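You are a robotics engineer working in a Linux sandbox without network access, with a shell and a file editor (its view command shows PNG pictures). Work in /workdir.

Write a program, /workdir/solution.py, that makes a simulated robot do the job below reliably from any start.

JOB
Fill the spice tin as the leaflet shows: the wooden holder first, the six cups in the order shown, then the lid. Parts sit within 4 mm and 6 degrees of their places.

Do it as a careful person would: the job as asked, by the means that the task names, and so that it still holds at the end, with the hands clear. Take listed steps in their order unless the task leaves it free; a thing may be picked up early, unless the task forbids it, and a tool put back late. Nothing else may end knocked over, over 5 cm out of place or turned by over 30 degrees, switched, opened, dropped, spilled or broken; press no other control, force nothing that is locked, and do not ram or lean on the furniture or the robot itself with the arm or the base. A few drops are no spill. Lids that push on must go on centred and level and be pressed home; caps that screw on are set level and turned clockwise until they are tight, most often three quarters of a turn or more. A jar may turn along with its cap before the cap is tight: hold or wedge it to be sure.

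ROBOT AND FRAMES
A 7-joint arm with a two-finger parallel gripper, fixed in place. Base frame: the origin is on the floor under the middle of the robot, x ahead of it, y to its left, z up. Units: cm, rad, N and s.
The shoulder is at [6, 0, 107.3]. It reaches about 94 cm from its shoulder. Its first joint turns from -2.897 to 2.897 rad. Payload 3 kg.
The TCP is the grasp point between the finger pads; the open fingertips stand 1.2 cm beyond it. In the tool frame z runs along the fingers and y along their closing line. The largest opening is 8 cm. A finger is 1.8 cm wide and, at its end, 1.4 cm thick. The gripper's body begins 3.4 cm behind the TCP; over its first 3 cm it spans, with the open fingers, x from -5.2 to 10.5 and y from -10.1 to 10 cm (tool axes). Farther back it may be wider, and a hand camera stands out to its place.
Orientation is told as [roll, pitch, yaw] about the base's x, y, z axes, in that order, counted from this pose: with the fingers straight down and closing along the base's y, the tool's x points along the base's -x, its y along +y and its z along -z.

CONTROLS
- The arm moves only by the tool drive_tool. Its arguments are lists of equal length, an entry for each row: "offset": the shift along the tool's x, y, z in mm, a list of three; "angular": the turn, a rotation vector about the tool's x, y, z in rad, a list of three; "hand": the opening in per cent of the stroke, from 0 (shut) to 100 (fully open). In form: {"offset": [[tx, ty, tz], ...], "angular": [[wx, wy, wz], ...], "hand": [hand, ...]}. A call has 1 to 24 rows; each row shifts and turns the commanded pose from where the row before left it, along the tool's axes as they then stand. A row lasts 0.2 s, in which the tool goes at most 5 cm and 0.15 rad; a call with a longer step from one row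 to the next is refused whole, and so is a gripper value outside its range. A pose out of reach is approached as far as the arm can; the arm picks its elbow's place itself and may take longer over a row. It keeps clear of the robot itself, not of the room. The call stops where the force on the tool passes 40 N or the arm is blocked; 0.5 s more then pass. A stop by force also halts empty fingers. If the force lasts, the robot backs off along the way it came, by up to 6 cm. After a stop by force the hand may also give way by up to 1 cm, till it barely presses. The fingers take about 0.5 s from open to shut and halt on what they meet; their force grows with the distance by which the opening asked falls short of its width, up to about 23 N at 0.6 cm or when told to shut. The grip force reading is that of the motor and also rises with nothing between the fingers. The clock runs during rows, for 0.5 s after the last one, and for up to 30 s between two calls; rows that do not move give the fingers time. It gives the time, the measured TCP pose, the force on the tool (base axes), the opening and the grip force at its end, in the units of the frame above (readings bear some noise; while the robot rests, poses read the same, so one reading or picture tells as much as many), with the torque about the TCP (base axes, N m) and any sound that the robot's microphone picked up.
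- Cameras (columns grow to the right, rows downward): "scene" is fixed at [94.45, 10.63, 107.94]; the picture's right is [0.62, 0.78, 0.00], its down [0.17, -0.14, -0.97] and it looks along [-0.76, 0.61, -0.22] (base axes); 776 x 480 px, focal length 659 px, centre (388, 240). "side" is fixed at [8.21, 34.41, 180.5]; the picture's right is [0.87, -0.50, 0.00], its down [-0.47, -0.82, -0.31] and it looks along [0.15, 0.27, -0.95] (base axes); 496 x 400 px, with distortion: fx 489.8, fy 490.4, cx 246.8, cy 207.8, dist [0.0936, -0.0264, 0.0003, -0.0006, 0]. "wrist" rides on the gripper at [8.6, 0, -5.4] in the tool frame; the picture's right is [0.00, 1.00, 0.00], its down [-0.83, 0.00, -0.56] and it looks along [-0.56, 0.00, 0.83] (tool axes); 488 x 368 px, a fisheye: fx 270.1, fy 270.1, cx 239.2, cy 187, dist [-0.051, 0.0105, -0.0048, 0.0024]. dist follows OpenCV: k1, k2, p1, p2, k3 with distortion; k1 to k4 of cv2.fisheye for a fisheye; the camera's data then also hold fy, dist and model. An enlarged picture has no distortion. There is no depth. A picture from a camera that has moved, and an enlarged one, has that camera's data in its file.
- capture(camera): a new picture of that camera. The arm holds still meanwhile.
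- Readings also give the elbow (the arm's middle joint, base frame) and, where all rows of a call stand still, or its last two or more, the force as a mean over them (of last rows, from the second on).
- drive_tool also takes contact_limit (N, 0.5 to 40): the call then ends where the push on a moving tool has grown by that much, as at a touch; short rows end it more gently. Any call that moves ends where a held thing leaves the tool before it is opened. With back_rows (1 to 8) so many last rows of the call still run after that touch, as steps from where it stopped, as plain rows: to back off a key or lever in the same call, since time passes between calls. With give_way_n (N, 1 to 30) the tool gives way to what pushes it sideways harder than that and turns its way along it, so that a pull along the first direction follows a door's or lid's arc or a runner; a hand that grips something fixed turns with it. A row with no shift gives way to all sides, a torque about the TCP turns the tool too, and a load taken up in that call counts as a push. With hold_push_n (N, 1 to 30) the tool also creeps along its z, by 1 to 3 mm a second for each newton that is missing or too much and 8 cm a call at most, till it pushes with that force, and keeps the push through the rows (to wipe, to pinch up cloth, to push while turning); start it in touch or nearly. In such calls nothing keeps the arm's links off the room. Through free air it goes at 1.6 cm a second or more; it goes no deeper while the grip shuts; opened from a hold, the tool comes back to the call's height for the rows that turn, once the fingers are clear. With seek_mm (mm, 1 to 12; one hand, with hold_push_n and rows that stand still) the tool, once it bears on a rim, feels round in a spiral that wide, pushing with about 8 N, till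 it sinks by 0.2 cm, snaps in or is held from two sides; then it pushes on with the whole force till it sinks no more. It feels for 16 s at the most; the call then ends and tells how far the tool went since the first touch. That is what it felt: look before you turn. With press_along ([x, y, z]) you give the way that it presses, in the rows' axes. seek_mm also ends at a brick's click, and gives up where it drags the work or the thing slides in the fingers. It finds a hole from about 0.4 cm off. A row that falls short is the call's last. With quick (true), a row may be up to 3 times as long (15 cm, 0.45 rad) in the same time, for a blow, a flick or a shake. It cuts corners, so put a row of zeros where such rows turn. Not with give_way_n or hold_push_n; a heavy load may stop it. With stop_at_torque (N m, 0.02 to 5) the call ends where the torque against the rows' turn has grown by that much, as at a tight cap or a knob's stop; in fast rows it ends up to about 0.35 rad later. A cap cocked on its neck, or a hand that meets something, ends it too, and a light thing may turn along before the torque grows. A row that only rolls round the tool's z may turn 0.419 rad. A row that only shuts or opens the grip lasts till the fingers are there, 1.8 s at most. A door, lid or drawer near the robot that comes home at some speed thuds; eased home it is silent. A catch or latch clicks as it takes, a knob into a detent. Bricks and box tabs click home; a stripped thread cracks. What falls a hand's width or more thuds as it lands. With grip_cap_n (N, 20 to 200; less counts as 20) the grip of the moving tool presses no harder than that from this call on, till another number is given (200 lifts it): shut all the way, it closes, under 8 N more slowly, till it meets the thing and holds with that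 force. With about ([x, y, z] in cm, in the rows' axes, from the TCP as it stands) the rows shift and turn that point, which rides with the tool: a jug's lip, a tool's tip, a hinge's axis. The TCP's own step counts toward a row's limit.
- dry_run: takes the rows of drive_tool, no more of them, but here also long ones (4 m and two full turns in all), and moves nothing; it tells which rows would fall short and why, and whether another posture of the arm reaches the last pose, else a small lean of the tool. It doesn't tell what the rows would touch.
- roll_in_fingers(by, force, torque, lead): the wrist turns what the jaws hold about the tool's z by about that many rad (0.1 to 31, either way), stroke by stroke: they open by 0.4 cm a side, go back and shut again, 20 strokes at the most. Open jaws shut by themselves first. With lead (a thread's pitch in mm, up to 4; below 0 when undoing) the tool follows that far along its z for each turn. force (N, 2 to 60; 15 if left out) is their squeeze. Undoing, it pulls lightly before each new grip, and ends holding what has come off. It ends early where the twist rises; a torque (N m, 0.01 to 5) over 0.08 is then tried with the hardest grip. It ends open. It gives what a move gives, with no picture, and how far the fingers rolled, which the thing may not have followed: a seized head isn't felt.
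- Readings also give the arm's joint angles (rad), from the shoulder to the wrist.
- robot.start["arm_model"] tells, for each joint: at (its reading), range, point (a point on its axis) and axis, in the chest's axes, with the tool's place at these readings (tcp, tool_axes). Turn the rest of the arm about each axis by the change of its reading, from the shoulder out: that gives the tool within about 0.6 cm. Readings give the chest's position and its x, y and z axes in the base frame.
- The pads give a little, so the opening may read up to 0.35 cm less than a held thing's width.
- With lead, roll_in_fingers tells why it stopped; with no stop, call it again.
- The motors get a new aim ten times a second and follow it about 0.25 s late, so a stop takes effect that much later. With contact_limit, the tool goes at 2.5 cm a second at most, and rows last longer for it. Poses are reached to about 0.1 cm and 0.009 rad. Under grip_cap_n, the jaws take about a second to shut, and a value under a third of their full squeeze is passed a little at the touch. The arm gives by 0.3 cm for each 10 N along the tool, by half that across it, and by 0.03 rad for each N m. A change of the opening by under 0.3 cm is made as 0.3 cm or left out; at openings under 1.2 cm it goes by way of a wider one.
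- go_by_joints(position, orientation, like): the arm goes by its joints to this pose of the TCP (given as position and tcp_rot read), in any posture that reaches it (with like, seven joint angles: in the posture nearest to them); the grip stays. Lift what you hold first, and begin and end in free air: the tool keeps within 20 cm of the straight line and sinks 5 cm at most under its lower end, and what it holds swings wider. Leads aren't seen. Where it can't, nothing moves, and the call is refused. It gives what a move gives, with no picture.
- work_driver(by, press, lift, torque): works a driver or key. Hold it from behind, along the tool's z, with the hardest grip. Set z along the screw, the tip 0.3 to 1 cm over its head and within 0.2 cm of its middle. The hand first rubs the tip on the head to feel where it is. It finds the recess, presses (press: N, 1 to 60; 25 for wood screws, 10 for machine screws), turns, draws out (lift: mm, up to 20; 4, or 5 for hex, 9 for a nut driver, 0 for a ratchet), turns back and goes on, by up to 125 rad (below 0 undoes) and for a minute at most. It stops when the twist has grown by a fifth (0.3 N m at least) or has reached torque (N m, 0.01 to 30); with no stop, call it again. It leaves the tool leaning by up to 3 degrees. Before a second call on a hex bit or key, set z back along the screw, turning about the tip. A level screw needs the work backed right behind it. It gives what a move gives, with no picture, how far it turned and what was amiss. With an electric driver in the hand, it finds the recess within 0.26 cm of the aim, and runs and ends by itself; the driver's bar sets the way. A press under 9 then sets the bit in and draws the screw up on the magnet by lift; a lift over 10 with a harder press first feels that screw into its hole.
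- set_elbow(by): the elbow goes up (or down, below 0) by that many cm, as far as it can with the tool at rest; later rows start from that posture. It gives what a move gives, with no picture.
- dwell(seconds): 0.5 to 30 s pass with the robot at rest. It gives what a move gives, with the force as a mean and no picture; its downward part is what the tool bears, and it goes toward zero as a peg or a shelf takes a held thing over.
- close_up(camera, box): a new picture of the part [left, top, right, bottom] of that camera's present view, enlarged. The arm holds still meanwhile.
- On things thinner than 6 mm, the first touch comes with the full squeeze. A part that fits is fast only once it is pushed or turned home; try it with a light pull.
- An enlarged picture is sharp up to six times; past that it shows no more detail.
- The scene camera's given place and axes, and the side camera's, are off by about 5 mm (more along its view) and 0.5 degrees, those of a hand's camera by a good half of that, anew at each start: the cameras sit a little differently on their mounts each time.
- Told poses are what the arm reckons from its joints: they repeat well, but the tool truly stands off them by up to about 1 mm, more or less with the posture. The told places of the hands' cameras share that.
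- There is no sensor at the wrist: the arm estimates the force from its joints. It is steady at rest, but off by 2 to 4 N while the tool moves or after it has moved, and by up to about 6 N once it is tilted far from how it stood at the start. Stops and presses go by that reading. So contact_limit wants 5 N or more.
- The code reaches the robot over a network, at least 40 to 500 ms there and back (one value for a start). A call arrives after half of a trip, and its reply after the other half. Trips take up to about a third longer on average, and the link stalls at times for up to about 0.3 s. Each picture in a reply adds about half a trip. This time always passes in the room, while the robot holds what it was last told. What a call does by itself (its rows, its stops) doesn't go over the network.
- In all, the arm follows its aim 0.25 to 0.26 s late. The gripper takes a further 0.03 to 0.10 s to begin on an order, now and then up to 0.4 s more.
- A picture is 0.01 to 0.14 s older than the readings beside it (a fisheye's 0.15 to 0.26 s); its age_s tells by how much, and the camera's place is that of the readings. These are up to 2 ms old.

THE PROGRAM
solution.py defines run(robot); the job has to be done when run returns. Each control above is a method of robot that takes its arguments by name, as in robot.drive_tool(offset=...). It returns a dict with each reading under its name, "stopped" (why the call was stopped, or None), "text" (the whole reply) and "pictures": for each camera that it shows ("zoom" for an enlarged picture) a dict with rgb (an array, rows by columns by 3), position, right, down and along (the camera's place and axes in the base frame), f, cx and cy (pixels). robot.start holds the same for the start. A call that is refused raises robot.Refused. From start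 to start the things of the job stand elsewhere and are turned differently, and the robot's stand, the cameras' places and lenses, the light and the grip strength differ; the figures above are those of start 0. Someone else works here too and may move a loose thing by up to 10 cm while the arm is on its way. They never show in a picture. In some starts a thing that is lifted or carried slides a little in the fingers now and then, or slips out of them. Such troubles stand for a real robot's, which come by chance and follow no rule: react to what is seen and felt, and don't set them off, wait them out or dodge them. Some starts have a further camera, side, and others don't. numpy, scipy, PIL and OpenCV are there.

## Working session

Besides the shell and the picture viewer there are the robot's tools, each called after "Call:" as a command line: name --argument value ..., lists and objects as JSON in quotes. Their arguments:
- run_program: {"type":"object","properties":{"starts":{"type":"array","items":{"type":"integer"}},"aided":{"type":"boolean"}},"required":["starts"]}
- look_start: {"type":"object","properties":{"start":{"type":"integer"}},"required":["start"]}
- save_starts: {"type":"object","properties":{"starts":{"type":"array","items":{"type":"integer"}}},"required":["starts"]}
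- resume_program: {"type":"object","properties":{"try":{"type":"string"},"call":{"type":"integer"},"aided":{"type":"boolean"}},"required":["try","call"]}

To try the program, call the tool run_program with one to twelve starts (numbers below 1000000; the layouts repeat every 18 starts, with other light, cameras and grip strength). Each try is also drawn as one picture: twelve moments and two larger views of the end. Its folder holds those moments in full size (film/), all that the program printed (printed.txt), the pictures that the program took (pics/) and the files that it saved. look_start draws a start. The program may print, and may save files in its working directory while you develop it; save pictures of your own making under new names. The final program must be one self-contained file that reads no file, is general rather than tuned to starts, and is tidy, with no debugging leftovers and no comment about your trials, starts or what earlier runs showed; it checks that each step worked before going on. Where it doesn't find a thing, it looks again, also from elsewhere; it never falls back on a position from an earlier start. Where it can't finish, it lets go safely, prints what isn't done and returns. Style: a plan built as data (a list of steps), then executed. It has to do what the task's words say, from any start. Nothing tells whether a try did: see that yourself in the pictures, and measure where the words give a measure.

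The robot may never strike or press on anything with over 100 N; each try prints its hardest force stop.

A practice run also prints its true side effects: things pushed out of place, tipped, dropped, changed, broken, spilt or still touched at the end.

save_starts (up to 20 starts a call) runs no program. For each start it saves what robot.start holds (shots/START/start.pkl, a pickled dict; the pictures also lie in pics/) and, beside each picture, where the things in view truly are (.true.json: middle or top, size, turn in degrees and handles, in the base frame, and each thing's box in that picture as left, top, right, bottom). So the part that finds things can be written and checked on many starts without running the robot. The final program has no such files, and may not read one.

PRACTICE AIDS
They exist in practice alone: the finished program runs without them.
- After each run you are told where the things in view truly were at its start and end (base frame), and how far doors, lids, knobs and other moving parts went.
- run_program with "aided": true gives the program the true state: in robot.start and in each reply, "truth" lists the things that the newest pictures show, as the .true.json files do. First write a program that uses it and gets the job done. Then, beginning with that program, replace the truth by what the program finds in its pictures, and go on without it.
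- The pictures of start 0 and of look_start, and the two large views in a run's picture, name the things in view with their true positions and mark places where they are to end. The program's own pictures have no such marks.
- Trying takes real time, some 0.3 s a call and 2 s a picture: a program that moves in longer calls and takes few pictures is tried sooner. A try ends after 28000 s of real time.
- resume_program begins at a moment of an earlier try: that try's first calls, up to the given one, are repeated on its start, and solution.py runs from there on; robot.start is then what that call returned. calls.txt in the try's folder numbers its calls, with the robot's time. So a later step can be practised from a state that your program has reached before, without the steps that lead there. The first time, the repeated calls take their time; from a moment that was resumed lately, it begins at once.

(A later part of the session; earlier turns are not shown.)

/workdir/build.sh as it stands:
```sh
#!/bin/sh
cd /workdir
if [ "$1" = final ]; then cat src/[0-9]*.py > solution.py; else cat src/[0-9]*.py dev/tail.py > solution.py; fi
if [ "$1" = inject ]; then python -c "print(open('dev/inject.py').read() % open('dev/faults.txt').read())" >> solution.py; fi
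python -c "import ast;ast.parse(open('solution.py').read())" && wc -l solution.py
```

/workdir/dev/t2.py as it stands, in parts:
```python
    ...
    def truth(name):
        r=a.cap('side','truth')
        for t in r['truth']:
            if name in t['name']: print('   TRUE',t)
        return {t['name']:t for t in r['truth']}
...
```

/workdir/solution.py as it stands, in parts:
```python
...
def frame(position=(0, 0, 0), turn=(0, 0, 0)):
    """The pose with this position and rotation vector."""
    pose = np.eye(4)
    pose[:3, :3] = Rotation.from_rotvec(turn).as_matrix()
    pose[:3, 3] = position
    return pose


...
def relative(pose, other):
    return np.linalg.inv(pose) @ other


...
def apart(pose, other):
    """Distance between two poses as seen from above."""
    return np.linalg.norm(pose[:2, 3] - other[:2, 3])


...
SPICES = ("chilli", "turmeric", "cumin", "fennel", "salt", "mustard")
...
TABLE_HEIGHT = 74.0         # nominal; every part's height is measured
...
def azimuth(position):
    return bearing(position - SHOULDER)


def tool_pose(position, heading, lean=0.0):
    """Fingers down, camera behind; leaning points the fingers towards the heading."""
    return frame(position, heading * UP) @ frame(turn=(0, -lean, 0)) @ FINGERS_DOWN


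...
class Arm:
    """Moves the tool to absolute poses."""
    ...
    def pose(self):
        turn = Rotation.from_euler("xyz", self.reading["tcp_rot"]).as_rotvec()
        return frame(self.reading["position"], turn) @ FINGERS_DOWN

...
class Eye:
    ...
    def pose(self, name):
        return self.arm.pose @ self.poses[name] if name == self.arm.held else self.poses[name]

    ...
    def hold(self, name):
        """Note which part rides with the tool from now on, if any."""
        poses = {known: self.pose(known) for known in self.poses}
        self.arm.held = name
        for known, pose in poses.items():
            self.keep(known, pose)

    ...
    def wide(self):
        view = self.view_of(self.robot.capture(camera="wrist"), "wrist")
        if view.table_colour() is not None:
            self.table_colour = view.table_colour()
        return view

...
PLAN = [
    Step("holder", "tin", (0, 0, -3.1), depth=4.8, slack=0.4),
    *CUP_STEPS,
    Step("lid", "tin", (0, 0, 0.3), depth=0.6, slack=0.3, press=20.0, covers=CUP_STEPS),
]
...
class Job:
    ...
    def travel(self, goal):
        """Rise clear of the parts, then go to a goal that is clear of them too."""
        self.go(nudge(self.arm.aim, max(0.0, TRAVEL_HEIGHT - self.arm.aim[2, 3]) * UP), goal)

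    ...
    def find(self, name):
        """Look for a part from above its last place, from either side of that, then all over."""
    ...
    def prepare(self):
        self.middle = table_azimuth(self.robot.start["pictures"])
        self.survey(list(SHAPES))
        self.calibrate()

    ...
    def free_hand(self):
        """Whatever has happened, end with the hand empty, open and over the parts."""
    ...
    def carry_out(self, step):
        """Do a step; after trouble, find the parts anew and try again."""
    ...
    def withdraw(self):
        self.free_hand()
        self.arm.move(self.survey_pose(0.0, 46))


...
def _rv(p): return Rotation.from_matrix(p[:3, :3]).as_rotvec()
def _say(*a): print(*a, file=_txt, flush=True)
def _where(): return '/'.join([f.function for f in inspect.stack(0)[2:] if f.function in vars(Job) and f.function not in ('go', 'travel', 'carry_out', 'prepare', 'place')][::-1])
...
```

```bash
cd /workdir && cat src/60_job.py
```

```text
# ---------------------------------------------------------------- the plan

@dataclass(frozen=True)
class Step:
    part: str
    base: str               # the part that takes it
    seat: tuple             # where its origin ends, in the frame of the base
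    depth: float            # how far it sinks in before it is home
    slack: float            # how far short of home it may be let go
    press: float = 0.0      # the force that presses it home
    covers: tuple = ()      # earlier steps that have to hold still before this one hides them


def cup_step(spice, hour):
    """A cup goes into the hole at this hour of the leaflet's view from above."""
    return Step(spice, "holder", (*HOLES[hour][:2], 2.6), depth=1.6, slack=1.3)


CUP_STEPS = (
    cup_step("chilli", 1),
    cup_step("turmeric", 3),
    cup_step("cumin", 9),
    cup_step("fennel", 11),
    cup_step("salt", 5),
    cup_step("mustard", 7),
)
PLAN = [
    Step("holder", "tin", (0, 0, -3.1), depth=4.8, slack=0.4),
    *CUP_STEPS,
    Step("lid", "tin", (0, 0, 0.3), depth=0.6, slack=0.3, press=20.0, covers=CUP_STEPS),
]
# Where to look from when searching: azimuth against the table's, and distance from the shoulder.
SURVEY = [(0.0, 46), (-0.55, 46), (0.55, 46), (0.4, 60), (0.0, 60), (-0.4, 60), (-1.0, 46), (1.0, 46)]
# How to look at one cup to learn the camera's mount: twist, lean, height over the cup.
CALIBRATION = [(0.0, 0.3, 9), (-1.5, -0.35, 8), (0.0, 0.0, 16), (1.5, -0.35, 8), (3.1, 0.0, 8)]
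TWELVE_O_CLOCK = 0.17       # the far side of the tin, against the line from the shoulder
TRAVEL_HEIGHT = TABLE_HEIGHT + 11.5
CARRY_HEIGHT = TABLE_HEIGHT + TIN.foot + 1.8    # of a carried part's underside
ATTEMPTS = 6


# ---------------------------------------------------------------- doing it

def table_azimuth(pictures):
    """The direction in which the first pictures show the table within the arm's reach."""
    points = np.vstack([circle(SHOULDER * (1, 1, 0) + TABLE_HEIGHT * UP, radius, 180) for radius in range(50, 90, 2)])
    on_table = np.zeros(len(points), bool)
    for view in map(View, pictures.values()):
        if view.table_colour() is not None:
            on_table |= view.sees(points) & (likeness(view.colour_at(points) - view.table_colour(), "table") > 0.8)
    if not on_table.any():
        raise Trouble("the table is not in sight")
    return azimuth(points[on_table].mean(0))


class Job:
    def __init__(self, robot):
        self.robot = robot
        self.arm = Arm(robot)
        self.eye = Eye(robot, self.arm)
        self.middle = azimuth(self.arm.pose[:3, 3])
        self.homes = {}     # where each part stood on the table

    def go(self, *goals, **options):
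        if not self.arm.move(*goals, **options):
            raise Trouble(f"the arm was stopped ({self.arm.reading['stopped']})")

    def travel(self, goal):
        """Rise clear of the parts, then go to a goal that is clear of them too."""
        self.go(nudge(self.arm.aim, max(0.0, TRAVEL_HEIGHT - self.arm.aim[2, 3]) * UP), goal)

    def survey_pose(self, turn, radius):
        return tool_pose(SHOULDER + radius * direction(self.middle + turn), self.middle + turn, -0.12)

    def survey(self, names, fallen=False):
        """Look over the table until the parts are found. Returns those that are not."""
        for turn, radius in SURVEY:
            if names:
                self.travel(self.survey_pose(turn, radius))
                names = self.eye.locate(names, SHOULDER + (radius + 14) * direction(self.middle + turn), 45, fallen)
        return names

    def find(self, name):
        """Look for a part from above its last place, from either side of that, then all over."""
        self.arm.set_gap(STROKE)
        if name in self.eye.poses:
            last = self.eye.pose(name)[:3, 3]
            for twist, lean in ((0.0, -0.1), (1.5, -0.3), (-1.5, -0.3)):
                self.travel(tool_pose((*last[:2], TABLE_HEIGHT + 20), azimuth(last) + twist, lean))
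                if not self.eye.locate([name], last, 20, fallen=name != "tin"):
                    return
        if self.survey([name], fallen=name != "tin"):
            raise Trouble(f"the {name} cannot be found")

    def calibrate(self):
        """Learn how the camera sits on its mount, from one cup seen from several sides."""
        cups = [name for name in SPICES if name in self.eye.poses]
        for name in sorted(cups, key=lambda cup: abs(apart(self.eye.pose(cup), frame(SHOULDER)) - 52)):
            sightings = []
            for twist, lean, height in CALIBRATION:
                place = self.eye.pose(name)[:3, 3]
                self.travel(tool_pose(place + height * UP, azimuth(place) + twist, lean))
                if not self.eye.measure([name], STANDING):
                    self.find(name)
                    break
                sightings.append((self.arm.pose, relative(self.eye.camera, self.eye.pose(name))[:3, 3]))
            if len(sightings) == len(CALIBRATION) and self.eye.adjust_mount(sightings):
                return
        raise Trouble("the hand camera cannot be calibrated")

    def prepare(self):
        self.middle = table_azimuth(self.robot.start["pictures"])
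        self.survey(list(SHAPES))
        self.calibrate()

    def goal(self, step):
        """The part's final pose, by the latest measurement of the part that takes it."""
        base = self.eye.pose(step.base)
        twelve = azimuth(base[:3, 3]) + TWELVE_O_CLOCK
        return frame(carry(base, np.array(step.seat)), twelve * UP)

    def pick(self, step):
        """Take hold of the part, looking at it anew on the way and before the fingers shut."""
        name, shape, arm, eye = step.part, SHAPES[step.part], self.arm, self.eye
        for _ in range(4):
            expected = eye.pose(name)
            grip = choose_grip(shape, expected, self.goal(step), eye.bodies_but(name), eye.pose("tin"))
            arm.gap = STROKE
            self.travel(nudge(expected @ grip, 8 * UP))
            eye.track(name)
            if np.abs(relative(expected, eye.pose(name)) - np.eye(4))[:3].max(0) @ (10, 10, 10, 1) < 1.5:
                break
        else:
            raise Trouble("it does not stay in its place")
        grasp = eye.pose(name) @ grip
        arm.gap = widest_gap(grasp, shape, eye.bodies_but(name))
        self.go(nudge(grasp, 4 * UP))
        self.go(grasp, step=0.3, contact_limit=7)
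        if not eye.measure([name], SETTLED if tilt(eye.pose(name)) < 0.02 else LOOSE):
            raise Trouble("it is not between the fingers")
        self.go(eye.pose(name) @ grip)
        if eye.pose(name)[2, 3] < TABLE_HEIGHT + shape.foot + 0.5 and apart(eye.pose(name), eye.pose("tin")) > TIN.radius:
            self.homes[name] = eye.pose(name)
        for gap in (shape.width + 0.3, shape.width - 0.3, 0.0):
            arm.set_gap(gap)
        if abs(arm.opening - shape.width) > 0.5:
            raise Trouble("the fingers have not shut on it")
        eye.hold(name)

    def lift(self):
        name = self.arm.held
        self.go(nudge(self.arm.aim, (CARRY_HEIGHT + SHAPES[name].foot - self.eye.pose(name)[2, 3]) * UP))
        self.eye.track_held()

    def tool_for(self, name, goal):
        """The best tool pose that brings the held part, as it now sits in the fingers, to the goal."""
        shape, eye = SHAPES[name], self.eye
        tools = tools_about(goal, relative(eye.pose(name), self.arm.pose), shape.turns)
        costs = rate_placing(tools, shape, eye.bodies_but(name), eye.pose("tin"))
        costs += [0.05 * abs(twist_of(tool) - twist_of(self.arm.aim)) for tool in tools]
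        return tools[costs.argmin()]

    def bring(self, step):
        """Carry the part over its place, with a look at the tin from where the part doesn't hide it."""
        shape, goal = SHAPES[step.part], self.goal(step)
        rise = (CARRY_HEIGHT + shape.foot - goal[2, 3]) * UP
        tool = nudge(self.tool_for(step.part, goal), rise)
        if shape is not CUP:
            side = tool[:3, 1] * np.sign(tool[:3, 1] @ (self.arm.aim - tool)[:3, 3])
            tool = nudge(tool, 8 * side - 2 * direction(azimuth(goal[:3, 3])))
        self.go(tool)
        self.eye.track_held()
        if shape is CUP:
            self.eye.track("tin")
        else:
            self.eye.confirm("tin")
        self.go(nudge(self.tool_for(step.part, self.goal(step)), rise))

    def insert(self, step):
        """Line the part up just over its place and lower it until it bears. True if it is in."""
        name, arm, eye = step.part, self.arm, self.eye
        entry = (step.depth + 0.8) * UP
        if not arm.move(nudge(self.tool_for(name, self.goal(step)), entry), step=0.5, contact_limit=7):
            return False
        eye.track_held()
        if step.base == "holder":
            eye.measure(eye.packed, SETTLED)
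            eye.measure(eye.packed[1:], SETTLED)    # the holder has some play in the tin
        goal = self.goal(step)
        seat = self.tool_for(name, goal)
        self.go(nudge(seat, entry))
        for limit in (6, 8):
            arm.move(nudge(seat, -0.25 * UP), step=0.12, contact_limit=limit)
            eye.track_held()
            short, level = (eye.pose(name) - goal)[2, 3], tilt(eye.pose(name)) < 0.08
            if short < 0.15 or not level:
                break
        return level and short < step.slack

    def place(self, step):
        """Take the held part to its place and leave it there."""
        for _ in range(3):
            self.lift()
            self.bring(step)
            if self.insert(step):
                break
        else:
            raise Trouble("it does not go in")
        if step.press:
            self.press(step.press)
        self.let_go()

    def press(self, force):
        self.arm.move(nudge(self.arm.aim, -1.0 * UP), step=0.08, contact_limit=force)
        self.arm.move(self.arm.pose)

    def let_go(self):
        name, arm = self.arm.held, self.arm
        self.eye.hold(None)
        arm.set_gap(widest_gap(arm.pose, SHAPES[name], self.eye.bodies_but(name)))
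        self.go(nudge(arm.aim, 2 * UP), step=0.5)
        self.go(nudge(arm.aim, 8 * UP))
        arm.set_gap(STROKE)

    def seated(self, step):
        """Whether the part, as last measured, sits level in its place."""
        pose = self.eye.pose(step.part)
        miss = (pose - self.goal(step))[:3, 3]
        return np.hypot(*miss[:2]) < 0.38 and abs(miss[2]) < 0.3 and tilt(pose) * SHAPES[step.part].radius < 0.25

    def check(self, step):
        """See that the part sits in its place, and count it as packed."""
        name, eye = step.part, self.eye
        eye.keep(name, nudge(eye.pose(name), (self.goal(step) - eye.pose(name))[2, 3] * UP))
        if not eye.measure([name], LOOSE):
            raise Trouble("it is not seen in its place")
        if name != "lid":
            eye.track("tin")
        if not self.seated(step):
            raise Trouble("it does not sit in its place")
        pose, yaw = eye.pose(name), bearing(self.goal(step)[:3, 0])
        yaw += wrap(bearing(pose[:3, 0]) - yaw, 2 * np.pi / SHAPES[name].turns)
        eye.keep(name, frame(pose[:3, 3], yaw * UP))
        eye.packed.append(name)

    def put_back(self):
        """Stand the held part where it was taken from."""
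        name = self.arm.held
        rise = (CARRY_HEIGHT - TABLE_HEIGHT) * UP
        tool = self.tool_for(name, self.homes.get(name, self.eye.pose(name)))
        self.arm.move(nudge(self.arm.aim, (tool[2, 3] - self.arm.aim[2, 3]) * UP + rise), nudge(tool, rise))
        self.arm.move(nudge(tool, -1.0 * UP), step=0.2, contact_limit=7)
        self.let_go()

    def free_hand(self):
        """Whatever has happened, end with the hand empty, open and over the parts."""
        try:
            if self.arm.held and self.arm.opening > 1.0:
                self.put_back()
        except Trouble:
            pass
        self.eye.hold(None)
        if self.arm.gap == 0.0 and self.arm.opening > 1.0:
            self.arm.set_gap(self.arm.opening + 0.6)
        self.arm.move(nudge(self.arm.aim, max(0.0, TRAVEL_HEIGHT + 3 - self.arm.aim[2, 3]) * UP), step=1.0)
        self.arm.set_gap(STROKE)

    def carry_out(self, step):
        """Do a step; after trouble, find the parts anew and try again."""
        for attempt in range(ATTEMPTS):
            try:
                if attempt == ATTEMPTS // 2:
                    self.survey([name for name in SHAPES if name not in self.eye.packed])
                if attempt or step.base == "tin":
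                    self.find("tin")
                    self.eye.measure(["tin"], SETTLED)
                if attempt or step.part not in self.eye.poses:
                    self.find(step.part)
                if step.press or not self.seated(step):
                    self.pick(step)
                    self.place(step)
                self.check(step)
                return
            except (Trouble, self.robot.Refused) as trouble:
                print(f"{step.part}: {trouble}")
                self.free_hand()
        raise Trouble(f"the {step.part} is not in its place after {ATTEMPTS} attempts")

    def review(self, steps):
        """Look at packed parts again from above, and mend any step that no longer holds."""
        self.find("tin")
        for step in [s for s in steps if not (self.eye.measure([s.part], SETTLED) and self.seated(s))]:
            self.eye.packed.remove(step.part)
            self.carry_out(step)

    def withdraw(self):
        self.free_hand()
        self.arm.move(self.survey_pose(0.0, 46))


def run(robot):
    job = Job(robot)
    try:
        job.prepare()
        for step in PLAN:
            if step.covers:
                job.review(step.covers)
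            job.carry_out(step)
        print("The tin is filled and its lid is on.")
    except (Trouble, robot.Refused) as trouble:
        print(f"Stopped: {trouble}. Not done:", ", ".join(s.part for s in PLAN if s.part not in job.eye.packed))
    job.withdraw()
```

```bash
cd /workdir && ls shots | head -30; ls shots/0 shots/0/pics 2>/dev/null; cat shots/0/pics/*scene*.true.json | head -120; ls pics | head; cat dev/tail.py dev/inject.py dev/faults.txt
```

```text
0
1
10
11
12
13
14
15
16
17
2
3
4
5
6
7
8
9
shots/0:
pics
start.pkl

shots/0/pics:
000_scene.json
000_scene.png
000_scene.true.json
000_side.json
000_side.png
000_side.true.json
000_wrist.json
000_wrist.png
000_wrist.true.json
{"time_s": 0.0, "things": [{"name": "spice tin", "centre": [20.7, 72.6, 76.6], "size": [20.0, 20.0, 5.2], "yaw": 180.0, "tilt": 0, "foot_top_z": [74.0, 79.2], "box": [337, 270, 468, 342]}, {"name": "wooden cup holder", "centre": [-6.2, 70.4, 76.1], "size": [18.9, 18.9, 4.3], "yaw": -167.0, "tilt": 0, "foot_top_z": [74.0, 78.3], "box": [246, 261, 350, 299]}, {"name": "turmeric cup", "centre": [26.2, 54.2, 76.1], "size": [5.2, 5.2, 4.2], "yaw": -119.0, "tilt": 0, "foot_top_z": [74.0, 78.2], "box": [301, 323, 343, 367]}, {"name": "chilli cup", "centre": [-4.6, 50.6, 76.1], "size": [5.2, 5.2, 4.2], "yaw": -162.0, "tilt": 0, "foot_top_z": [74.0, 78.2], "box": [181, 280, 216, 313]}, {"name": "fennel cup", "centre": [49.0, 56.6, 76.1], "size": [5.2, 5.2, 4.2], "yaw": -144.0, "tilt": 0, "foot_top_z": [74.0, 78.2], "box": [435, 372, 485, 429]}, {"name": "cumin cup", "centre": [-12.6, 52.3, 76.1], "size": [5.2, 5.2, 4.2], "yaw": -83.0, "tilt": 0, "foot_top_z": [74.0, 78.2], "box": [172, 269, 205, 299]}, {"name": "mustard cup", "centre": [38.7, 59.1, 76.1], "size": [5.2, 5.2, 4.2], "yaw": -15.0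, "tilt": 0, "foot_top_z": [74.0, 78.2], "box": [392, 340, 436, 389]}, {"name": "salt cup", "centre": [12.6, 57.4, 76.1], "size": [5.2, 5.2, 4.2], "yaw": 114.0, "tilt": 0, "foot_top_z": [74.0, 78.2], "box": [271, 295, 308, 333]}, {"name": "spice tin lid", "centre": [44.4, 77.1, 75.6], "size": [20.1, 20.1, 3.3], "yaw": 82.0, "tilt": 0, "foot_top_z": [74.0, 77.3], "box": [469, 326, 627, 389]}]}

# ======== development logging
import pickle, time, traceback, inspect
np.set_printoptions(precision=2, suppress=True, linewidth=220)
_log = []; _txt = open('dev.txt', 'w'); _S = {'truth': {}}
def _rv(p): return Rotation.from_matrix(p[:3, :3]).as_rotvec()
def _say(*a): print(*a, file=_txt, flush=True)
def _where(): return '/'.join([f.function for f in inspect.stack(0)[2:] if f.function in vars(Job) and f.function not in ('go', 'travel', 'carry_out', 'prepare', 'place')][::-1])
def _short(n): return {'spice tin': 'tin', 'wooden cup holder': 'holder', 'spice tin lid': 'lid'}.get(n, n.replace(' cup', ''))
_fit = fit
def fit(view, group, spread, others=()):
    t = time.process_time(); q, m = _fit(view, group, spread, others)
    g0 = _S['fits'][0]['group'] if _S['fits'] else group
    _S['fits'].append(dict(q=q, m=m @ group[0][1] @ np.linalg.inv(g0[0][1]), group=g0, spread=spread, others=others, t=time.process_time() - t)); _S['view'] = view
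    return q, m
_measure = Eye.measure
def _m(self, names, spread, guess=None):
    _S['fits'] = []; ok = _measure(self, names, spread, guess); v = _S['view']; b = max(_S['fits'], key=lambda f: f['q'])
    g = b['group'][0][1]; p = b['m'] @ g; tr = _S['truth'].get(names[0]); extra = ''
    if tr: extra = ' TRUE err %s tilt %s' % (p[:3, 3] - [*tr['centre'][:2], tr['foot_top_z'][0] + SHAPES[names[0]].foot], tr['tilt'])
    if names[0] == self.arm.held or 'pick' in _where(): extra += ' inhand %s' % relative(self.arm.pose, p)[:3, 3]
    _say('#%d' % len(_log), _where(), '+'.join(n[:4] for n in names), 'OK' if ok else 'FAIL', 'q', [round(f['q'], 2) for f in _S['fits']], 'at', p[:3, 3], 'd', (p - g)[:3, 3], 'tilt', np.degrees(p[:2, 2]).round(1), 'yaw %.1f' % np.degrees(_rv(b['m'])[2]), 'f%d' % v.picture['f'] + extra)
    _log.append(dict(tag=_where(), names=list(names), ok=ok, new=guess is not None, pic=v.picture, camera=v.camera, tool=v.tool, opening=v.opening, green=self.table_colour, spread=spread, q=b['q'], m=b['m'],
                     group=[(n, x[1]) for n, x in zip(names, b['group'])], others=[(n, self.pose(n)) for n in self.poses if n not in names]))
    return ok
Eye.measure = _m
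_view_of = Eye.view_of
def _v(self, reply, camera):
    _S['truth'] = {_short(t['name']): t for t in reply.get('truth') or []}
    v = _view_of(self, reply, camera)
    if inspect.stack(0)[2].function == 'locate':
        _say('#%d' % len(_log), _where(), 'WIDE')
        _log.append(dict(tag=_where() + ' wide', names=[], pic=v.picture, camera=v.camera, tool=v.tool, opening=v.opening, group=[], others=[], m=np.eye(4), q=0))
    return v
Eye.view_of = _v
_drive = Arm.drive
def _d(self, poses, **o):
    try: return _drive(self, poses, **o)
    finally:
        r = self.reading; e = relative(poses[-1], self.pose)
        _say('     mv', _where(), 't%.0f' % r['clock'], 'n%d' % len(poses), o or '', 'to', self.pose[:3, 3], 'tw %.2f' % twist_of(self.pose), 'lean %.2f' % np.arcsin(self.pose[2, 0] * -1), 'err', (self.pose - poses[-1])[:3, 3], '%.3f' % np.linalg.norm(_rv(e)), 'F', np.array(r['wrist_force']), 'op', r['opening'], 'j7 %.2f' % r['joint angles'][6] if 'joint angles' in r else '', (r['stopped'] or '')[:60], [l for l in r['text'].splitlines() if 'sound' in l.lower() or 'heard' in l.lower()] or '')
Arm.drive = _d
_adjust = Eye.adjust_mount
def _a(self, s):
    m = self.mount; ok = _adjust(self, s); m = relative(m, self.mount); P = np.array([carry(t @ self.mount, p) for t, p in s]); _say('MOUNT', ok, m[:3, 3], _rv(m) * 1000, 'res %.3f' % np.abs(P - P.mean(0)).max()); return ok
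Eye.adjust_mount = _a
_free = Job.free_hand
def _f(self):
    import sys
    if sys.exc_info()[1]: _say('TROUBLE', sys.exc_info()[1])
    _free(self)
Job.free_hand = _f
_run = run
def run(robot):
    _say(list(robot.start.keys()))
    try: _run(robot)
    finally: pickle.dump(_log, open('log.pkl', 'wb'))

# ======== fault injection (development only)
import os, re
_START = int((re.findall(r'start(\d+)', os.getcwd()) or [-1])[-1]); _say('cwd', os.getcwd())
_FAULTS = %s
_todo = list(_FAULTS[_START %% len(_FAULTS)]) if _START >= 0 else [f for g in _FAULTS[:1] for f in g]
_drive2 = Arm.drive; _JOB = []
_init = Job.__init__
def _i(self, robot): _init(self, robot); _JOB.append(self)
Job.__init__ = _i
def _d2(self, poses, **o):
    w = _where()
    for f in list(_todo):
        kind, part, tag, arg = f
        if self.held == part and w == tag and len(poses) > 2:
            _todo.remove(f); _say('INJECT', f); print('INJECT', f)
            if kind == 'slip':
                poses = poses[:max(2, int(len(poses) * arg))]
                if len(poses) > 22: _drive2(self, poses[:-22], **o); poses = poses[-22:]
                steps = [relative(a, b) for a, b in zip([self.aim] + poses, poses)]
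                hand = [0.0] * (len(steps) - 2) + [100 * min(8, SHAPES[part].width + 1.5) / 8] * 2
                self.reading = self.robot.drive_tool(offset=[(10 * s[:3, 3]).tolist() for s in steps], angular=[_rv(s).tolist() for s in steps], hand=hand)
                self.aim = self.pose
                raise Slipped('injected slip')
            if kind == 'tin':
                e = _JOB[0].eye
                for n in e.packed: e.poses[n] = nudge(e.poses[n], arg)
    return _drive2(self, poses, **o)
Arm.drive = _d2
[[('slip','holder','bring',0.6),('slip','turmeric','bring',0.4),('tin','cumin','bring',(6,-4,0)),('slip','salt','insert',0.1),('slip','lid','bring',0.6)],
 [('tin','holder','bring',(3,2,0)),('slip','chilli','bring',0.9),('slip','fennel','bring',0.6),('tin','salt','insert',(1.5,1,0)),('slip','lid','insert',0.1)],
 [('slip','holder','insert',0.1),('slip','cumin','bring',0.75),('tin','mustard','bring',(-7,6,0)),('tin','lid','insert',(1,0.5,0))],
 [('slip','holder','bring',1.0),('slip','mustard','bring',0.85),('slip','lid','bring',1.0)]]
```

View /workdir/start0/pics/000_side.png

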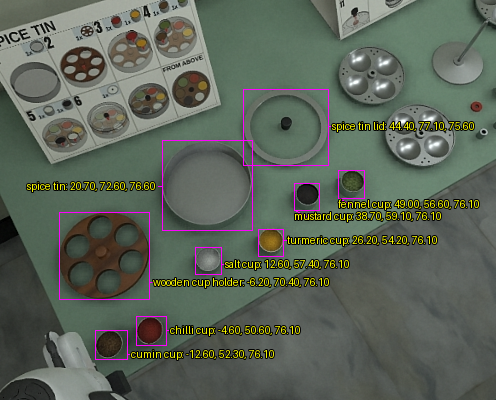

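```bash
cd /workdir && cp -r src old/src_v2 && cat dev/lib.py dev/see.py dev/sub.py dev/slips.py && cat > dev/drop.py <<'EOF'

# ======== data collection on dropped cups (development only)
import os, re
_START = int((re.findall(r'start(\d+)', os.getcwd()) or [0])[-1])
_rng = np.random.default_rng(_START)
_radii = dict(zip(_rng.permutation(SPICES), [12.0, 11.0, 10.0, 8.5]))
_drive2 = Arm.drive; _JOB = []; _scenes = []
_init = Job.__init__
def _i(self, robot): _init(self, robot); _JOB.append(self)
Job.__init__ = _i
class _Dropped(Exception): pass
def _d2(self, poses, **o):
    if self.held in _radii and _where() == 'bring' and len(poses) > 2:
        r = _radii.pop(self.held); tin = _JOB[0].eye.pose('tin')
        k = next((i for i, p in enumerate(poses) if apart(p, tin) < r), len(poses) - 1)
        k = min(k, len(poses) - 1); a, b = (apart(p, tin) for p in ([self.aim] + poses)[k:k + 2])
        poses = poses[:k + 2]
        steps = [relative(a, b) for a, b in zip([self.aim] + poses, poses)]
        hand = [0.0] * (len(steps) - 2) + [100 * 6.6 / 8] * 2
        self.reading = self.robot.drive_tool(offset=[(10 * s[:3, 3]).tolist() for s in steps], angular=[_rv(s).tolist() for s in steps], hand=hand)
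        self.aim = self.pose; _say('DROP', self.held, r, a, b)
        raise _Dropped()
    return _drive2(self, poses, **o)
Arm.drive = _d2
def run(robot):
    job = Job(robot); eye = job.eye
    try:
        job.prepare()
        for step in PLAN[:-1]:
            try: job.carry_out(step)
            except _Dropped:
                eye.hold(None); job.free_hand(); last = eye.pose(step.part)[:3, 3]; views = []; truth = {}
                job.find('tin')
                for twist, lean in ((0.0, -0.1), (1.5, -0.3), (-1.5, -0.3), (3.1, -0.3)):
                    job.travel(tool_pose((*last[:2], TABLE_HEIGHT + 20), azimuth(last) + twist, lean))
                    v = eye.wide(); truth.update(_S['truth'])
                    views.append(dict(pic=v.picture, camera=v.camera, tool=v.tool, opening=v.opening))
                t = truth.get(step.part); tin = eye.pose('tin')
                if t: print(step.part, 'r at stop %.1f' % apart(frame(last), tin), 'lands r %.1f' % apart(frame(t['centre']), tin), 'moved %.1f' % apart(frame(last), frame(t['centre'])), 'z', t['centre'][2], 'tilt', t['tilt'])
                else: print(step.part, 'not seen')
                del eye.poses[step.part]
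                _scenes.append(dict(name=step.part, last=last, views=views, truth=truth, poses=dict(eye.poses), packed=list(eye.packed), green=eye.table_colour))
    except Trouble as t: print('stopped', t)
    finally: pickle.dump(_scenes, open('scenes.pkl', 'wb'))
    job.withdraw()
EOF
./build.sh && cat dev/drop.py >> solution.py
```

```text
import sys,pickle,glob,json,time
sys.path.insert(0,'/workdir/dev'); from mont import mont
for f in sorted(glob.glob('/workdir/src/[0-9]*.py')): exec(compile(open(f).read(),f,'exec'))
np.set_printoptions(precision=3,suppress=True,linewidth=200)
def short(n): return {'spice tin':'tin','wooden cup holder':'holder','spice tin lid':'lid'}.get(n,n.replace(' cup',''))
def true_poses(truth):
    return {short(t['name']):frame([*t['centre'][:2],t['foot_top_z'][0]+SHAPES[short(t['name'])].foot],np.radians(t['yaw'])*UP) for t in truth or [] if short(t['name']) in SHAPES}
def overlay(view,items,scale=2,bodies=()):
    im=cv2.resize(view.picture['rgb'],None,fx=scale,fy=scale,interpolation=cv2.INTER_CUBIC)
    if len(items):
        P=outline(items)[0][::2]; s=view.sees(P,[*items,*bodies])
        for u,k in zip(np.clip((view.project(P)+.5)*scale-.5,-9999,9999),s): cv2.circle(im,(int(round(u[0])),int(round(u[1]))),1,(255,0,255) if k else (0,160,255),-1)
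    return im
def rv(p): return Rotation.from_matrix(p[:3,:3]).as_rotvec()
exec(open('/workdir/dev/lib.py').read())
import functools
@functools.lru_cache(None)
def load(run,st): return pickle.load(open(glob.glob(f'/workdir/runs/{run}_start{st}/log.pkl')[0],'rb'))
def view_of(l): return View(l['pic'],l['camera'],l['tool'],l['opening'])
if __name__=='__main__' and len(sys.argv)>4:
  ims=[]
  for a in sys.argv[4:]:
    raw=a.endswith('r'); st,i=a.rstrip('r').split(':'); l=load(sys.argv[1],st)[int(i)]; v=view_of(l)
    im=overlay(v,[] if raw else [(SHAPES[n],l['m']@p) for n,p in l['group']],float(sys.argv[3]),[(SHAPES[n],p) for n,p in l['others']])
    cv2.putText(im,'%s %s %s q%.2f'%(a,l['tag'],l['names'][:1],l['q']),(5,15),0,.5,(255,255,0),1); ims.append(im)
  mont(ims,'/tmp/a.png',int(sys.argv[2]),1)
def sub(p,*pairs):
    p='/workdir/'+p; s=open(p).read()
    for a,b in pairs:
        assert a in s,(p,a)
        s=s.replace(a,b)
    open(p,'w').write(s)
import sys,glob,re,numpy as np
np.set_printoptions(precision=1,suppress=True)
V=lambda p,l:np.array([float(x) for x in re.search(p+r' \[(.*?)\]',l).group(1).split()])
for f in sorted(sum((glob.glob(a+'/dev.txt') for a in sys.argv[1:]),[])):
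    L=open(f).read().splitlines()
    for i,l in enumerate(L):
        if l.startswith('TROUBLE it slipped'):
            p=[m for m in L[:i] if re.match(r'#\d+ pick \w+ OK',m)][-1]; n=p.split()[2]
            q=[m for m in L[i:] if re.match(r'#\d+ find\S* %s OK'%n,m)][:1]; t=[m for m in L[:i] if re.match(r'#\d+ \S* tin\S* OK',m)][-1]
            a=V('at',p); b=V('at',q[0]) if q else a*np.nan; c=V('at',t)
            print(f[5:-8],n,L[i-1].split()[1],'stop %.1f'%np.linalg.norm((V('to',L[i-1])-a)[:2]),'landed %.1f from home, %.1f from tin (home %.1f)'%(np.linalg.norm((b-a)[:2]),np.linalg.norm((b-c)[:2]),np.linalg.norm((a-c)[:2])),'z',b[2])
1111 solution.py
```

Call:
run_program --starts '[52,53,54,55,56,57]' --aided true

```text
start 52: the program ran to its end; ended at 40 s after 20 calls; force stops 0; side effects: none; picture: runs/013_start52/film.png
truly, at the start (base frame, cm): spice tin middle [8.9, 73.3, 76.6], turned -179.0 degrees; wooden cup holder middle [-16.8, 73.6, 76.1], turned 138.0 degrees; turmeric cup middle [20.4, 55.7, 76.1], turned 50.0 degrees; chilli cup middle [-14.1, 53.3, 76.1], turned 59.0 degrees; fennel cup middle [30.0, 51.9, 76.1], turned -132.0 degrees; cumin cup middle [-5.7, 53.3, 76.1], turned 76.0 degrees; mustard cup middle [2.6, 55.1, 76.1], turned 161.0 degrees; salt cup middle [-23.9, 52.6, 76.1], turned -108.0 degrees; spice tin lid middle [33.4, 71.5, 75.6], turned -179.0 degrees; idli plate middle [60.0, 59.0, 75.2], turned -160.0 degrees; spacer sleeve middle [72.5, 52.0, 75.1], turned 180.0 degrees
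truly, at the end (base frame, cm): spice tin middle [8.9, 73.3, 76.6], turned -179.0 degrees; wooden cup holder middle [-16.8, 73.6, 76.1], turned 138.0 degrees; turmeric cup middle [20.4, 55.7, 76.1], turned 50.0 degrees; chilli cup middle [-14.1, 53.3, 76.1], turned 59.0 degrees; fennel cup middle [30.0, 51.9, 76.1], turned -132.0 degrees; cumin cup middle [-5.7, 53.3, 76.1], turned 76.0 degrees; mustard cup middle [2.6, 55.1, 76.1], turned 161.0 degrees; salt cup middle [-23.9, 52.6, 76.1], turned -108.0 degrees; spice tin lid middle [33.4, 71.5, 75.6], turned -179.0 degrees
stopped the hand camera cannot be calibrated

start 53: the program ran to its end; ended at 527 s after 298 calls; force stops 0; side effects: none; picture: runs/013_start53/film.png
truly, at the start (base frame, cm): spice tin middle [15.4, 69.8, 76.6], turned 176.0 degrees; wooden cup holder middle [-8.6, 68.3, 76.1], turned -173.0 degrees; turmeric cup middle [26.3, 53.6, 76.1], turned 23.0 degrees; chilli cup middle [-16.4, 48.5, 76.1], turned 135.0 degrees; fennel cup middle [45.8, 53.5, 76.1], turned 22.0 degrees; cumin cup middle [9.8, 52.6, 76.1], turned -179.0 degrees; mustard cup middle [18.4, 52.3, 76.1], turned 179.0 degrees; salt cup middle [-7.1, 51.7, 76.1], turned 101.0 degrees; spice tin lid middle [40.2, 73.8, 75.6], turned -179.0 degrees
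truly, at the end (base frame, cm): spice tin middle [15.4, 69.8, 76.6], turned 176.0 degrees; wooden cup holder middle [15.4, 69.9, 76.5], turned 178.0 degrees; turmeric cup middle [26.7, 60.2, 76.1], turned -9.0 degrees; chilli cup middle [-0.3, 68.9, 76.6], turned 95.0 degrees; fennel cup middle [12.5, 75.4, 76.5], turned 71.0 degrees; cumin cup middle [9.2, 70.1, 76.5], turned -92.0 degrees; mustard cup middle [15.5, 56.8, 77.1], turned -79.0 degrees; salt cup middle [5.3, 61.3, 76.1], turned 96.0 degrees; spice tin lid middle [40.2, 73.8, 75.6], turned -179.0 degrees
chilli r at stop 5.6 lands r 15.8 moved 11.2 z 76.6 tilt 90
turmeric r at stop 9.6 lands r 14.9 moved 5.6 z 76.1 tilt 0
fennel: it slipped out of the fingers
fennel: it slipped out of the fingers
salt: it slipped out of the fingers
salt r at stop 9.0 lands r 13.3 moved 5.1 z 76.1 tilt 0
mustard r at stop 9.4 lands r 13.1 moved 3.8 z 77.1 tilt 49

start 54: the program ran to its end; ended at 434 s after 252 calls; force stops 0; side effects: none; picture: runs/013_start54/film.png
truly, at the start (base frame, cm): spice tin middle [20.7, 72.6, 76.6], turned 180.0 degrees; wooden cup holder middle [-6.2, 70.4, 76.1], turned -167.0 degrees; turmeric cup middle [26.2, 54.2, 76.1], turned -119.0 degrees; chilli cup middle [-4.5, 50.6, 76.1], turned -162.0 degrees; fennel cup middle [49.0, 56.6, 76.1], turned -144.0 degrees; cumin cup middle [-12.6, 52.3, 76.1], turned -83.0 degrees; mustard cup middle [38.7, 59.1, 76.1], turned -15.0 degrees; salt cup middle [12.6, 57.4, 76.1], turned 114.0 degrees; spice tin lid middle [44.4, 77.1, 75.6], turned 82.0 degrees
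truly, at the end (base frame, cm): 
chilli r at stop 6.6 lands r 21.1 moved 14.9 z 76.1 tilt 180
cumin: it is not between the fingers
cumin not seen
fennel not seen
salt not seen

start 55: the program ran to its end; ended at 438 s after 237 calls; force stops 0; side effects: none; picture: runs/013_start55/film.png
truly, at the start (base frame, cm): spice tin middle [14.8, 70.0, 76.6], turned -168.0 degrees; wooden cup holder middle [-9.6, 70.4, 76.1], turned -6.0 degrees; turmeric cup middle [30.4, 48.2, 76.1], turned 114.0 degrees; chilli cup middle [-14.9, 53.2, 76.1], turned -159.0 degrees; fennel cup middle [8.4, 45.1, 76.1], turned 169.0 degrees; cumin cup middle [-12.0, 44.4, 76.1], turned 90.0 degrees; mustard cup middle [19.5, 49.3, 76.1], turned -81.0 degrees; salt cup middle [-2.0, 45.4, 76.1], turned -89.0 degrees; spice tin lid middle [40.8, 68.8, 75.6], turned -11.0 degrees
truly, at the end (base frame, cm): spice tin middle [14.8, 70.1, 76.6], turned -168.0 degrees; wooden cup holder middle [14.7, 70.1, 76.5], turned 3.0 degrees; turmeric cup middle [29.2, 63.3, 76.6], turned 66.0 degrees; chilli cup middle [-1.0, 69.7, 76.6], turned 94.0 degrees; fennel cup middle [9.2, 58.4, 76.1], turned 174.0 degrees; cumin cup middle [8.5, 69.9, 76.5], turned 158.0 degrees; mustard cup middle [11.9, 64.7, 76.5], turned 96.0 degrees; salt cup middle [8.8, 58.2, 80.2], turned -72.0 degrees; spice tin lid middle [40.8, 68.8, 75.6], turned -11.0 degrees
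chilli r at stop 5.9 lands r 15.7 moved 10.7 z 76.6 tilt 90
turmeric r at stop 7.2 lands r 16.0 moved 9.2 z 76.6 tilt 90
fennel r at stop 7.4 lands r 12.7 moved 5.7 z 76.1 tilt 0
salt r at stop 8.3 lands r 13.3 moved 6.0 z 80.2 tilt 50

start 56: the program ran to its end; ended at 519 s after 252 calls; force stops 0; side effects: none; picture: runs/013_start56/film.png
truly, at the start (base frame, cm): spice tin middle [25.0, 74.7, 76.6], turned -177.0 degrees; wooden cup holder middle [-1.0, 67.9, 76.1], turned -169.0 degrees; turmeric cup middle [38.9, 55.4, 76.1], turned 172.0 degrees; chilli cup middle [-8.7, 51.7, 76.1], turned -57.0 degrees; fennel cup middle [47.9, 56.1, 76.1], turned 96.0 degrees; cumin cup middle [18.1, 55.8, 76.1], turned 124.0 degrees; mustard cup middle [29.4, 54.8, 76.1], turned 8.0 degrees; salt cup middle [9.4, 51.2, 76.1], turned 163.0 degrees; spice tin lid middle [50.8, 72.2, 75.6], turned -180.0 degrees
truly, at the end (base frame, cm): spice tin middle [25.0, 74.7, 76.6], turned -177.0 degrees; wooden cup holder middle [25.0, 74.8, 76.5], turned 176.0 degrees; turmeric cup middle [31.2, 74.3, 77.4], turned 179.0 degrees; chilli cup middle [11.7, 73.2, 76.1], turned -85.0 degrees; fennel cup middle [22.3, 80.3, 76.5], turned 141.0 degrees; cumin cup middle [18.8, 75.3, 76.5], turned -145.0 degrees; mustard cup middle [25.9, 53.8, 76.1], turned -112.0 degrees; salt cup middle [17.8, 55.5, 76.1], turned 142.0 degrees; spice tin lid middle [50.8, 72.2, 75.6], turned -180.0 degrees
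chilli r at stop 9.3 lands r 13.4 moved 4.2 z 76.1 tilt 0
turmeric: it is not between the fingers
turmeric r at stop 6.6 lands r 6.2 moved 0.7 z 77.5 tilt 37
salt r at stop 7.2 lands r 20.6 moved 14.2 z 76.1 tilt 180
mustard r at stop 10.4 lands r 21.0 moved 10.6 z 76.1 tilt 180

start 57: the program crashed; ended at 3 s after 2 calls; force stops 0; side effects: none; picture: runs/013_start57/film.png
truly, at the start (base frame, cm): spice tin middle [11.3, 74.0, 76.6], turned 165.0 degrees; wooden cup holder middle [-14.8, 73.1, 76.1], turned 94.0 degrees; turmeric cup middle [43.9, 56.9, 76.1], turned 35.0 degrees; chilli cup middle [-18.2, 56.2, 76.1], turned -28.0 degrees; fennel cup middle [25.5, 55.3, 76.1], turned -108.0 degrees; cumin cup middle [34.2, 51.3, 76.1], turned 161.0 degrees; mustard cup middle [17.1, 54.8, 76.1], turned 1.0 degrees; salt cup middle [-5.5, 56.1, 76.1], turned 89.0 degrees; spice tin lid middle [38.5, 74.9, 75.6], turned -176.0 degrees
truly, at the end (base frame, cm): spice tin middle [11.3, 74.0, 76.6], turned 165.0 degrees; wooden cup holder middle [-14.8, 73.1, 76.1], turned 94.0 degrees; turmeric cup middle [43.9, 56.9, 76.1], turned 35.0 degrees; chilli cup middle [-18.2, 56.2, 76.1], turned -28.0 degrees; fennel cup middle [25.5, 55.3, 76.1], turned -108.0 degrees; cumin cup middle [34.2, 51.3, 76.1], turned 161.0 degrees; mustard cup middle [17.1, 54.8, 76.1], turned 1.0 degrees; salt cup middle [-5.5, 56.1, 76.1], turned 89.0 degrees; spice tin lid middle [38.5, 74.9, 75.6], turned -176.0 degrees
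Traceback (most recent call last):
  File "solution.py", line 1139, in run
    job.prepare()
    ~~~~~~~~~~~^^
  File "solution.py", line 854, in prepare
    self.survey(list(SHAPES))
    ~~~~~~~~~~~^^^^^^^^^^^^^^
  File "solution.py", line 820, in survey
    self.travel(self.survey_pose(turn, radius))
    ~~~~~~~~~~~^^^^^^^^^^^^^^^^^^^^^^^^^^^^^^^^
  File "solution.py", line 811, in travel
    self.go(nudge(self.arm.aim, max(0.0, TRAVEL_HEIGHT - self.arm.aim[2, 3]) * UP), goal)
    ~~~~~~~^^^^^^^^^^^^^^^^^^^^^^^^^^^^^^^^^^^^^^^^^^^^^^^^^^^^^^^^^^^^^^^^^^^^^^^^^^^^^^
  File "solution.py", line 806, in go
    if not self.arm.move(*goals, **options):
           ~~~~~~~~~~~~~^^^^^^^^^^^^^^^^^^^
  File "solution.py", line 523, in move
    return self.drive(poses[1:] + [poses[-1]], **options)
           ~~~~~~~~~~^^^^^^^^^^^^^^^^^^^^^^^^^^^^^^^^^^^^
  File "solution.py", line 1134, in _d2
    return _drive2(self, poses, **o)
  File "solution.py", line 1092, in _d
    try: return _drive(self, poses, **o)
                ~~~~~~^^^^^^^^^^^^^^^^^^
  File "solution.py", line 500, in drive
    self.reading = self.robot.drive_tool(
                   ~~~~~~~~~~~~~~~~~~~~~^
Refused: row 1 steps farther than a row can; nothing moved
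```

```bash
cd /workdir && cut -c1-260 runs/013_start52/dev.txt | head -40; echo; cut -c1-260 runs/013_start57/dev.txt; cat runs/013_start57/calls.txt | cut -c1-400; echo; grep -n "DROP\|TROUBLE" runs/013_start54/dev.txt; tail -5 runs/013_start54/dev.txt | cut -c1-260
```

```text
     mv survey t4 n18  to [  9.05  45.92 107.25] tw -0.00 lean -0.12 err [-0.06  0.03 -0.05] 0.004 F [1.  1.3 2.5] op 8.0 j7 -0.05  
#0 survey WIDE
     mv survey t8 n13  to [ 32.61  37.48 107.29] tw -0.00 lean -0.12 err [-0.03 -0.02 -0.01] 0.004 F [-0.7  2.4  0.8] op 8.0 j7 -0.01  
#1 survey WIDE
     mv survey t14 n21  to [-15.29  40.7  107.33] tw -0.00 lean -0.12 err [ 0.05 -0.05  0.03] 0.003 F [2.7 2.  0.1] op 8.0 j7 0.03  
#2 survey WIDE
     mv survey t17 n10  to [-13.58  56.66 107.32] tw -0.00 lean -0.12 err [-0.   -0.06  0.02] 0.003 F [-0.7  0.7 -0.3] op 8.0 j7 -0.04  
#3 survey WIDE
     mv survey t20 n13  to [ 10.13  59.76 107.27] tw 0.00 lean -0.12 err [ 0.08 -0.1  -0.03] 0.005 F [ 0.5  1.3 -0.2] op 8.0 j7 -0.07  
#4 survey WIDE
     mv survey t23 n12  to [ 33.12  53.5  107.22] tw 0.00 lean -0.12 err [ 0.07 -0.06 -0.08] 0.004 F [ 0.9  2.7 -0.7] op 8.0 j7 -0.11  
#5 survey WIDE
     mv survey t27 n17  to [ 46.33  22.16 107.28] tw -0.00 lean -0.12 err [ 0.03 -0.02 -0.02] 0.004 F [0.9 2.6 0.5] op 8.0 j7 0.19  
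#6 survey WIDE
     mv survey t35 n35  to [-17.    39.79 107.37] tw -0.00 lean -0.12 err [13.94 12.38  0.07] 0.410 F [-1.2  0.1  1.1] op 8.0 j7 0.09  
#7 survey WIDE
     mv withdraw/free_hand t36 n2  to [-17.    39.8  107.37] tw -0.00 lean -0.12 err [0.   0.01 0.  ] 0.003 F [-1.   0.   0.8] op 8.0 j7 0.09  
     mv withdraw/free_hand t37 n2  to [-17.    39.8  107.37] tw -0.00 lean -0.12 err [0.   0.01 0.  ] 0.003 F [-1.   0.   0.8] op 8.0 j7 0.09  
     mv withdraw t40 n13  to [  9.14  45.94 107.21] tw 0.00 lean -0.12 err [ 0.03  0.05 -0.09] 0.007 F [0.6 1.4 0.6] op 8.0 j7 0.11  

     mv survey t3 n28  to [ -8.52  39.27 108.93] tw -1.70 lean -0.02 err [-24.29  -5.68   1.63] 1.133 F [-1.7 -0.6 -0.2] op 8.0 j7 0.86  
1 3.0 s drive_tool

65:DROP chilli 10.0 11.797439298903994 9.23505099869707
66:TROUBLE 
111:TROUBLE it is not between the fingers
134:DROP cumin 11.0 11.166945308434034 9.4409712268667
135:TROUBLE 
158:DROP fennel 8.5 9.84587482207855 7.461634849272684
159:TROUBLE 
182:DROP salt 12.0 12.692203724090676 10.516787892370854
183:TROUBLE 
#74 check must OK q [1.0] at [17.43 67.48 78.56] d [0.   0.02 0.02] tilt [-0.  -0.1] yaw 0.0 f1281
#75 check tin+hold+turm OK q [0.92] at [20.71 72.68 79.07] d [ 0.   -0.   -0.01] tilt [ 0. -0.] yaw 0.1 f270
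     mv withdraw/free_hand t426 n2  to [17.48 67.42 88.53] tw 2.59 lean -0.00 err [ 0.02 -0.02 -0.02] 0.000 F [-0.9  1.5 -1.4] op 8.01 j7 -2.32  
     mv withdraw/free_hand t427 n2  to [17.48 67.42 88.53] tw 2.59 lean -0.00 err [ 0.02 -0.02 -0.01] 0.000 F [-0.8  1.4 -1.5] op 8.01 j7 -2.32  
     mv withdraw t434 n27  to [ 18.18  44.39 107.28] tw 0.00 lean -0.12 err [ 0.07  0.01 -0.02] 0.004 F [-0.3  1.4 -1.8] op 8.01 j7 -0.08  
```

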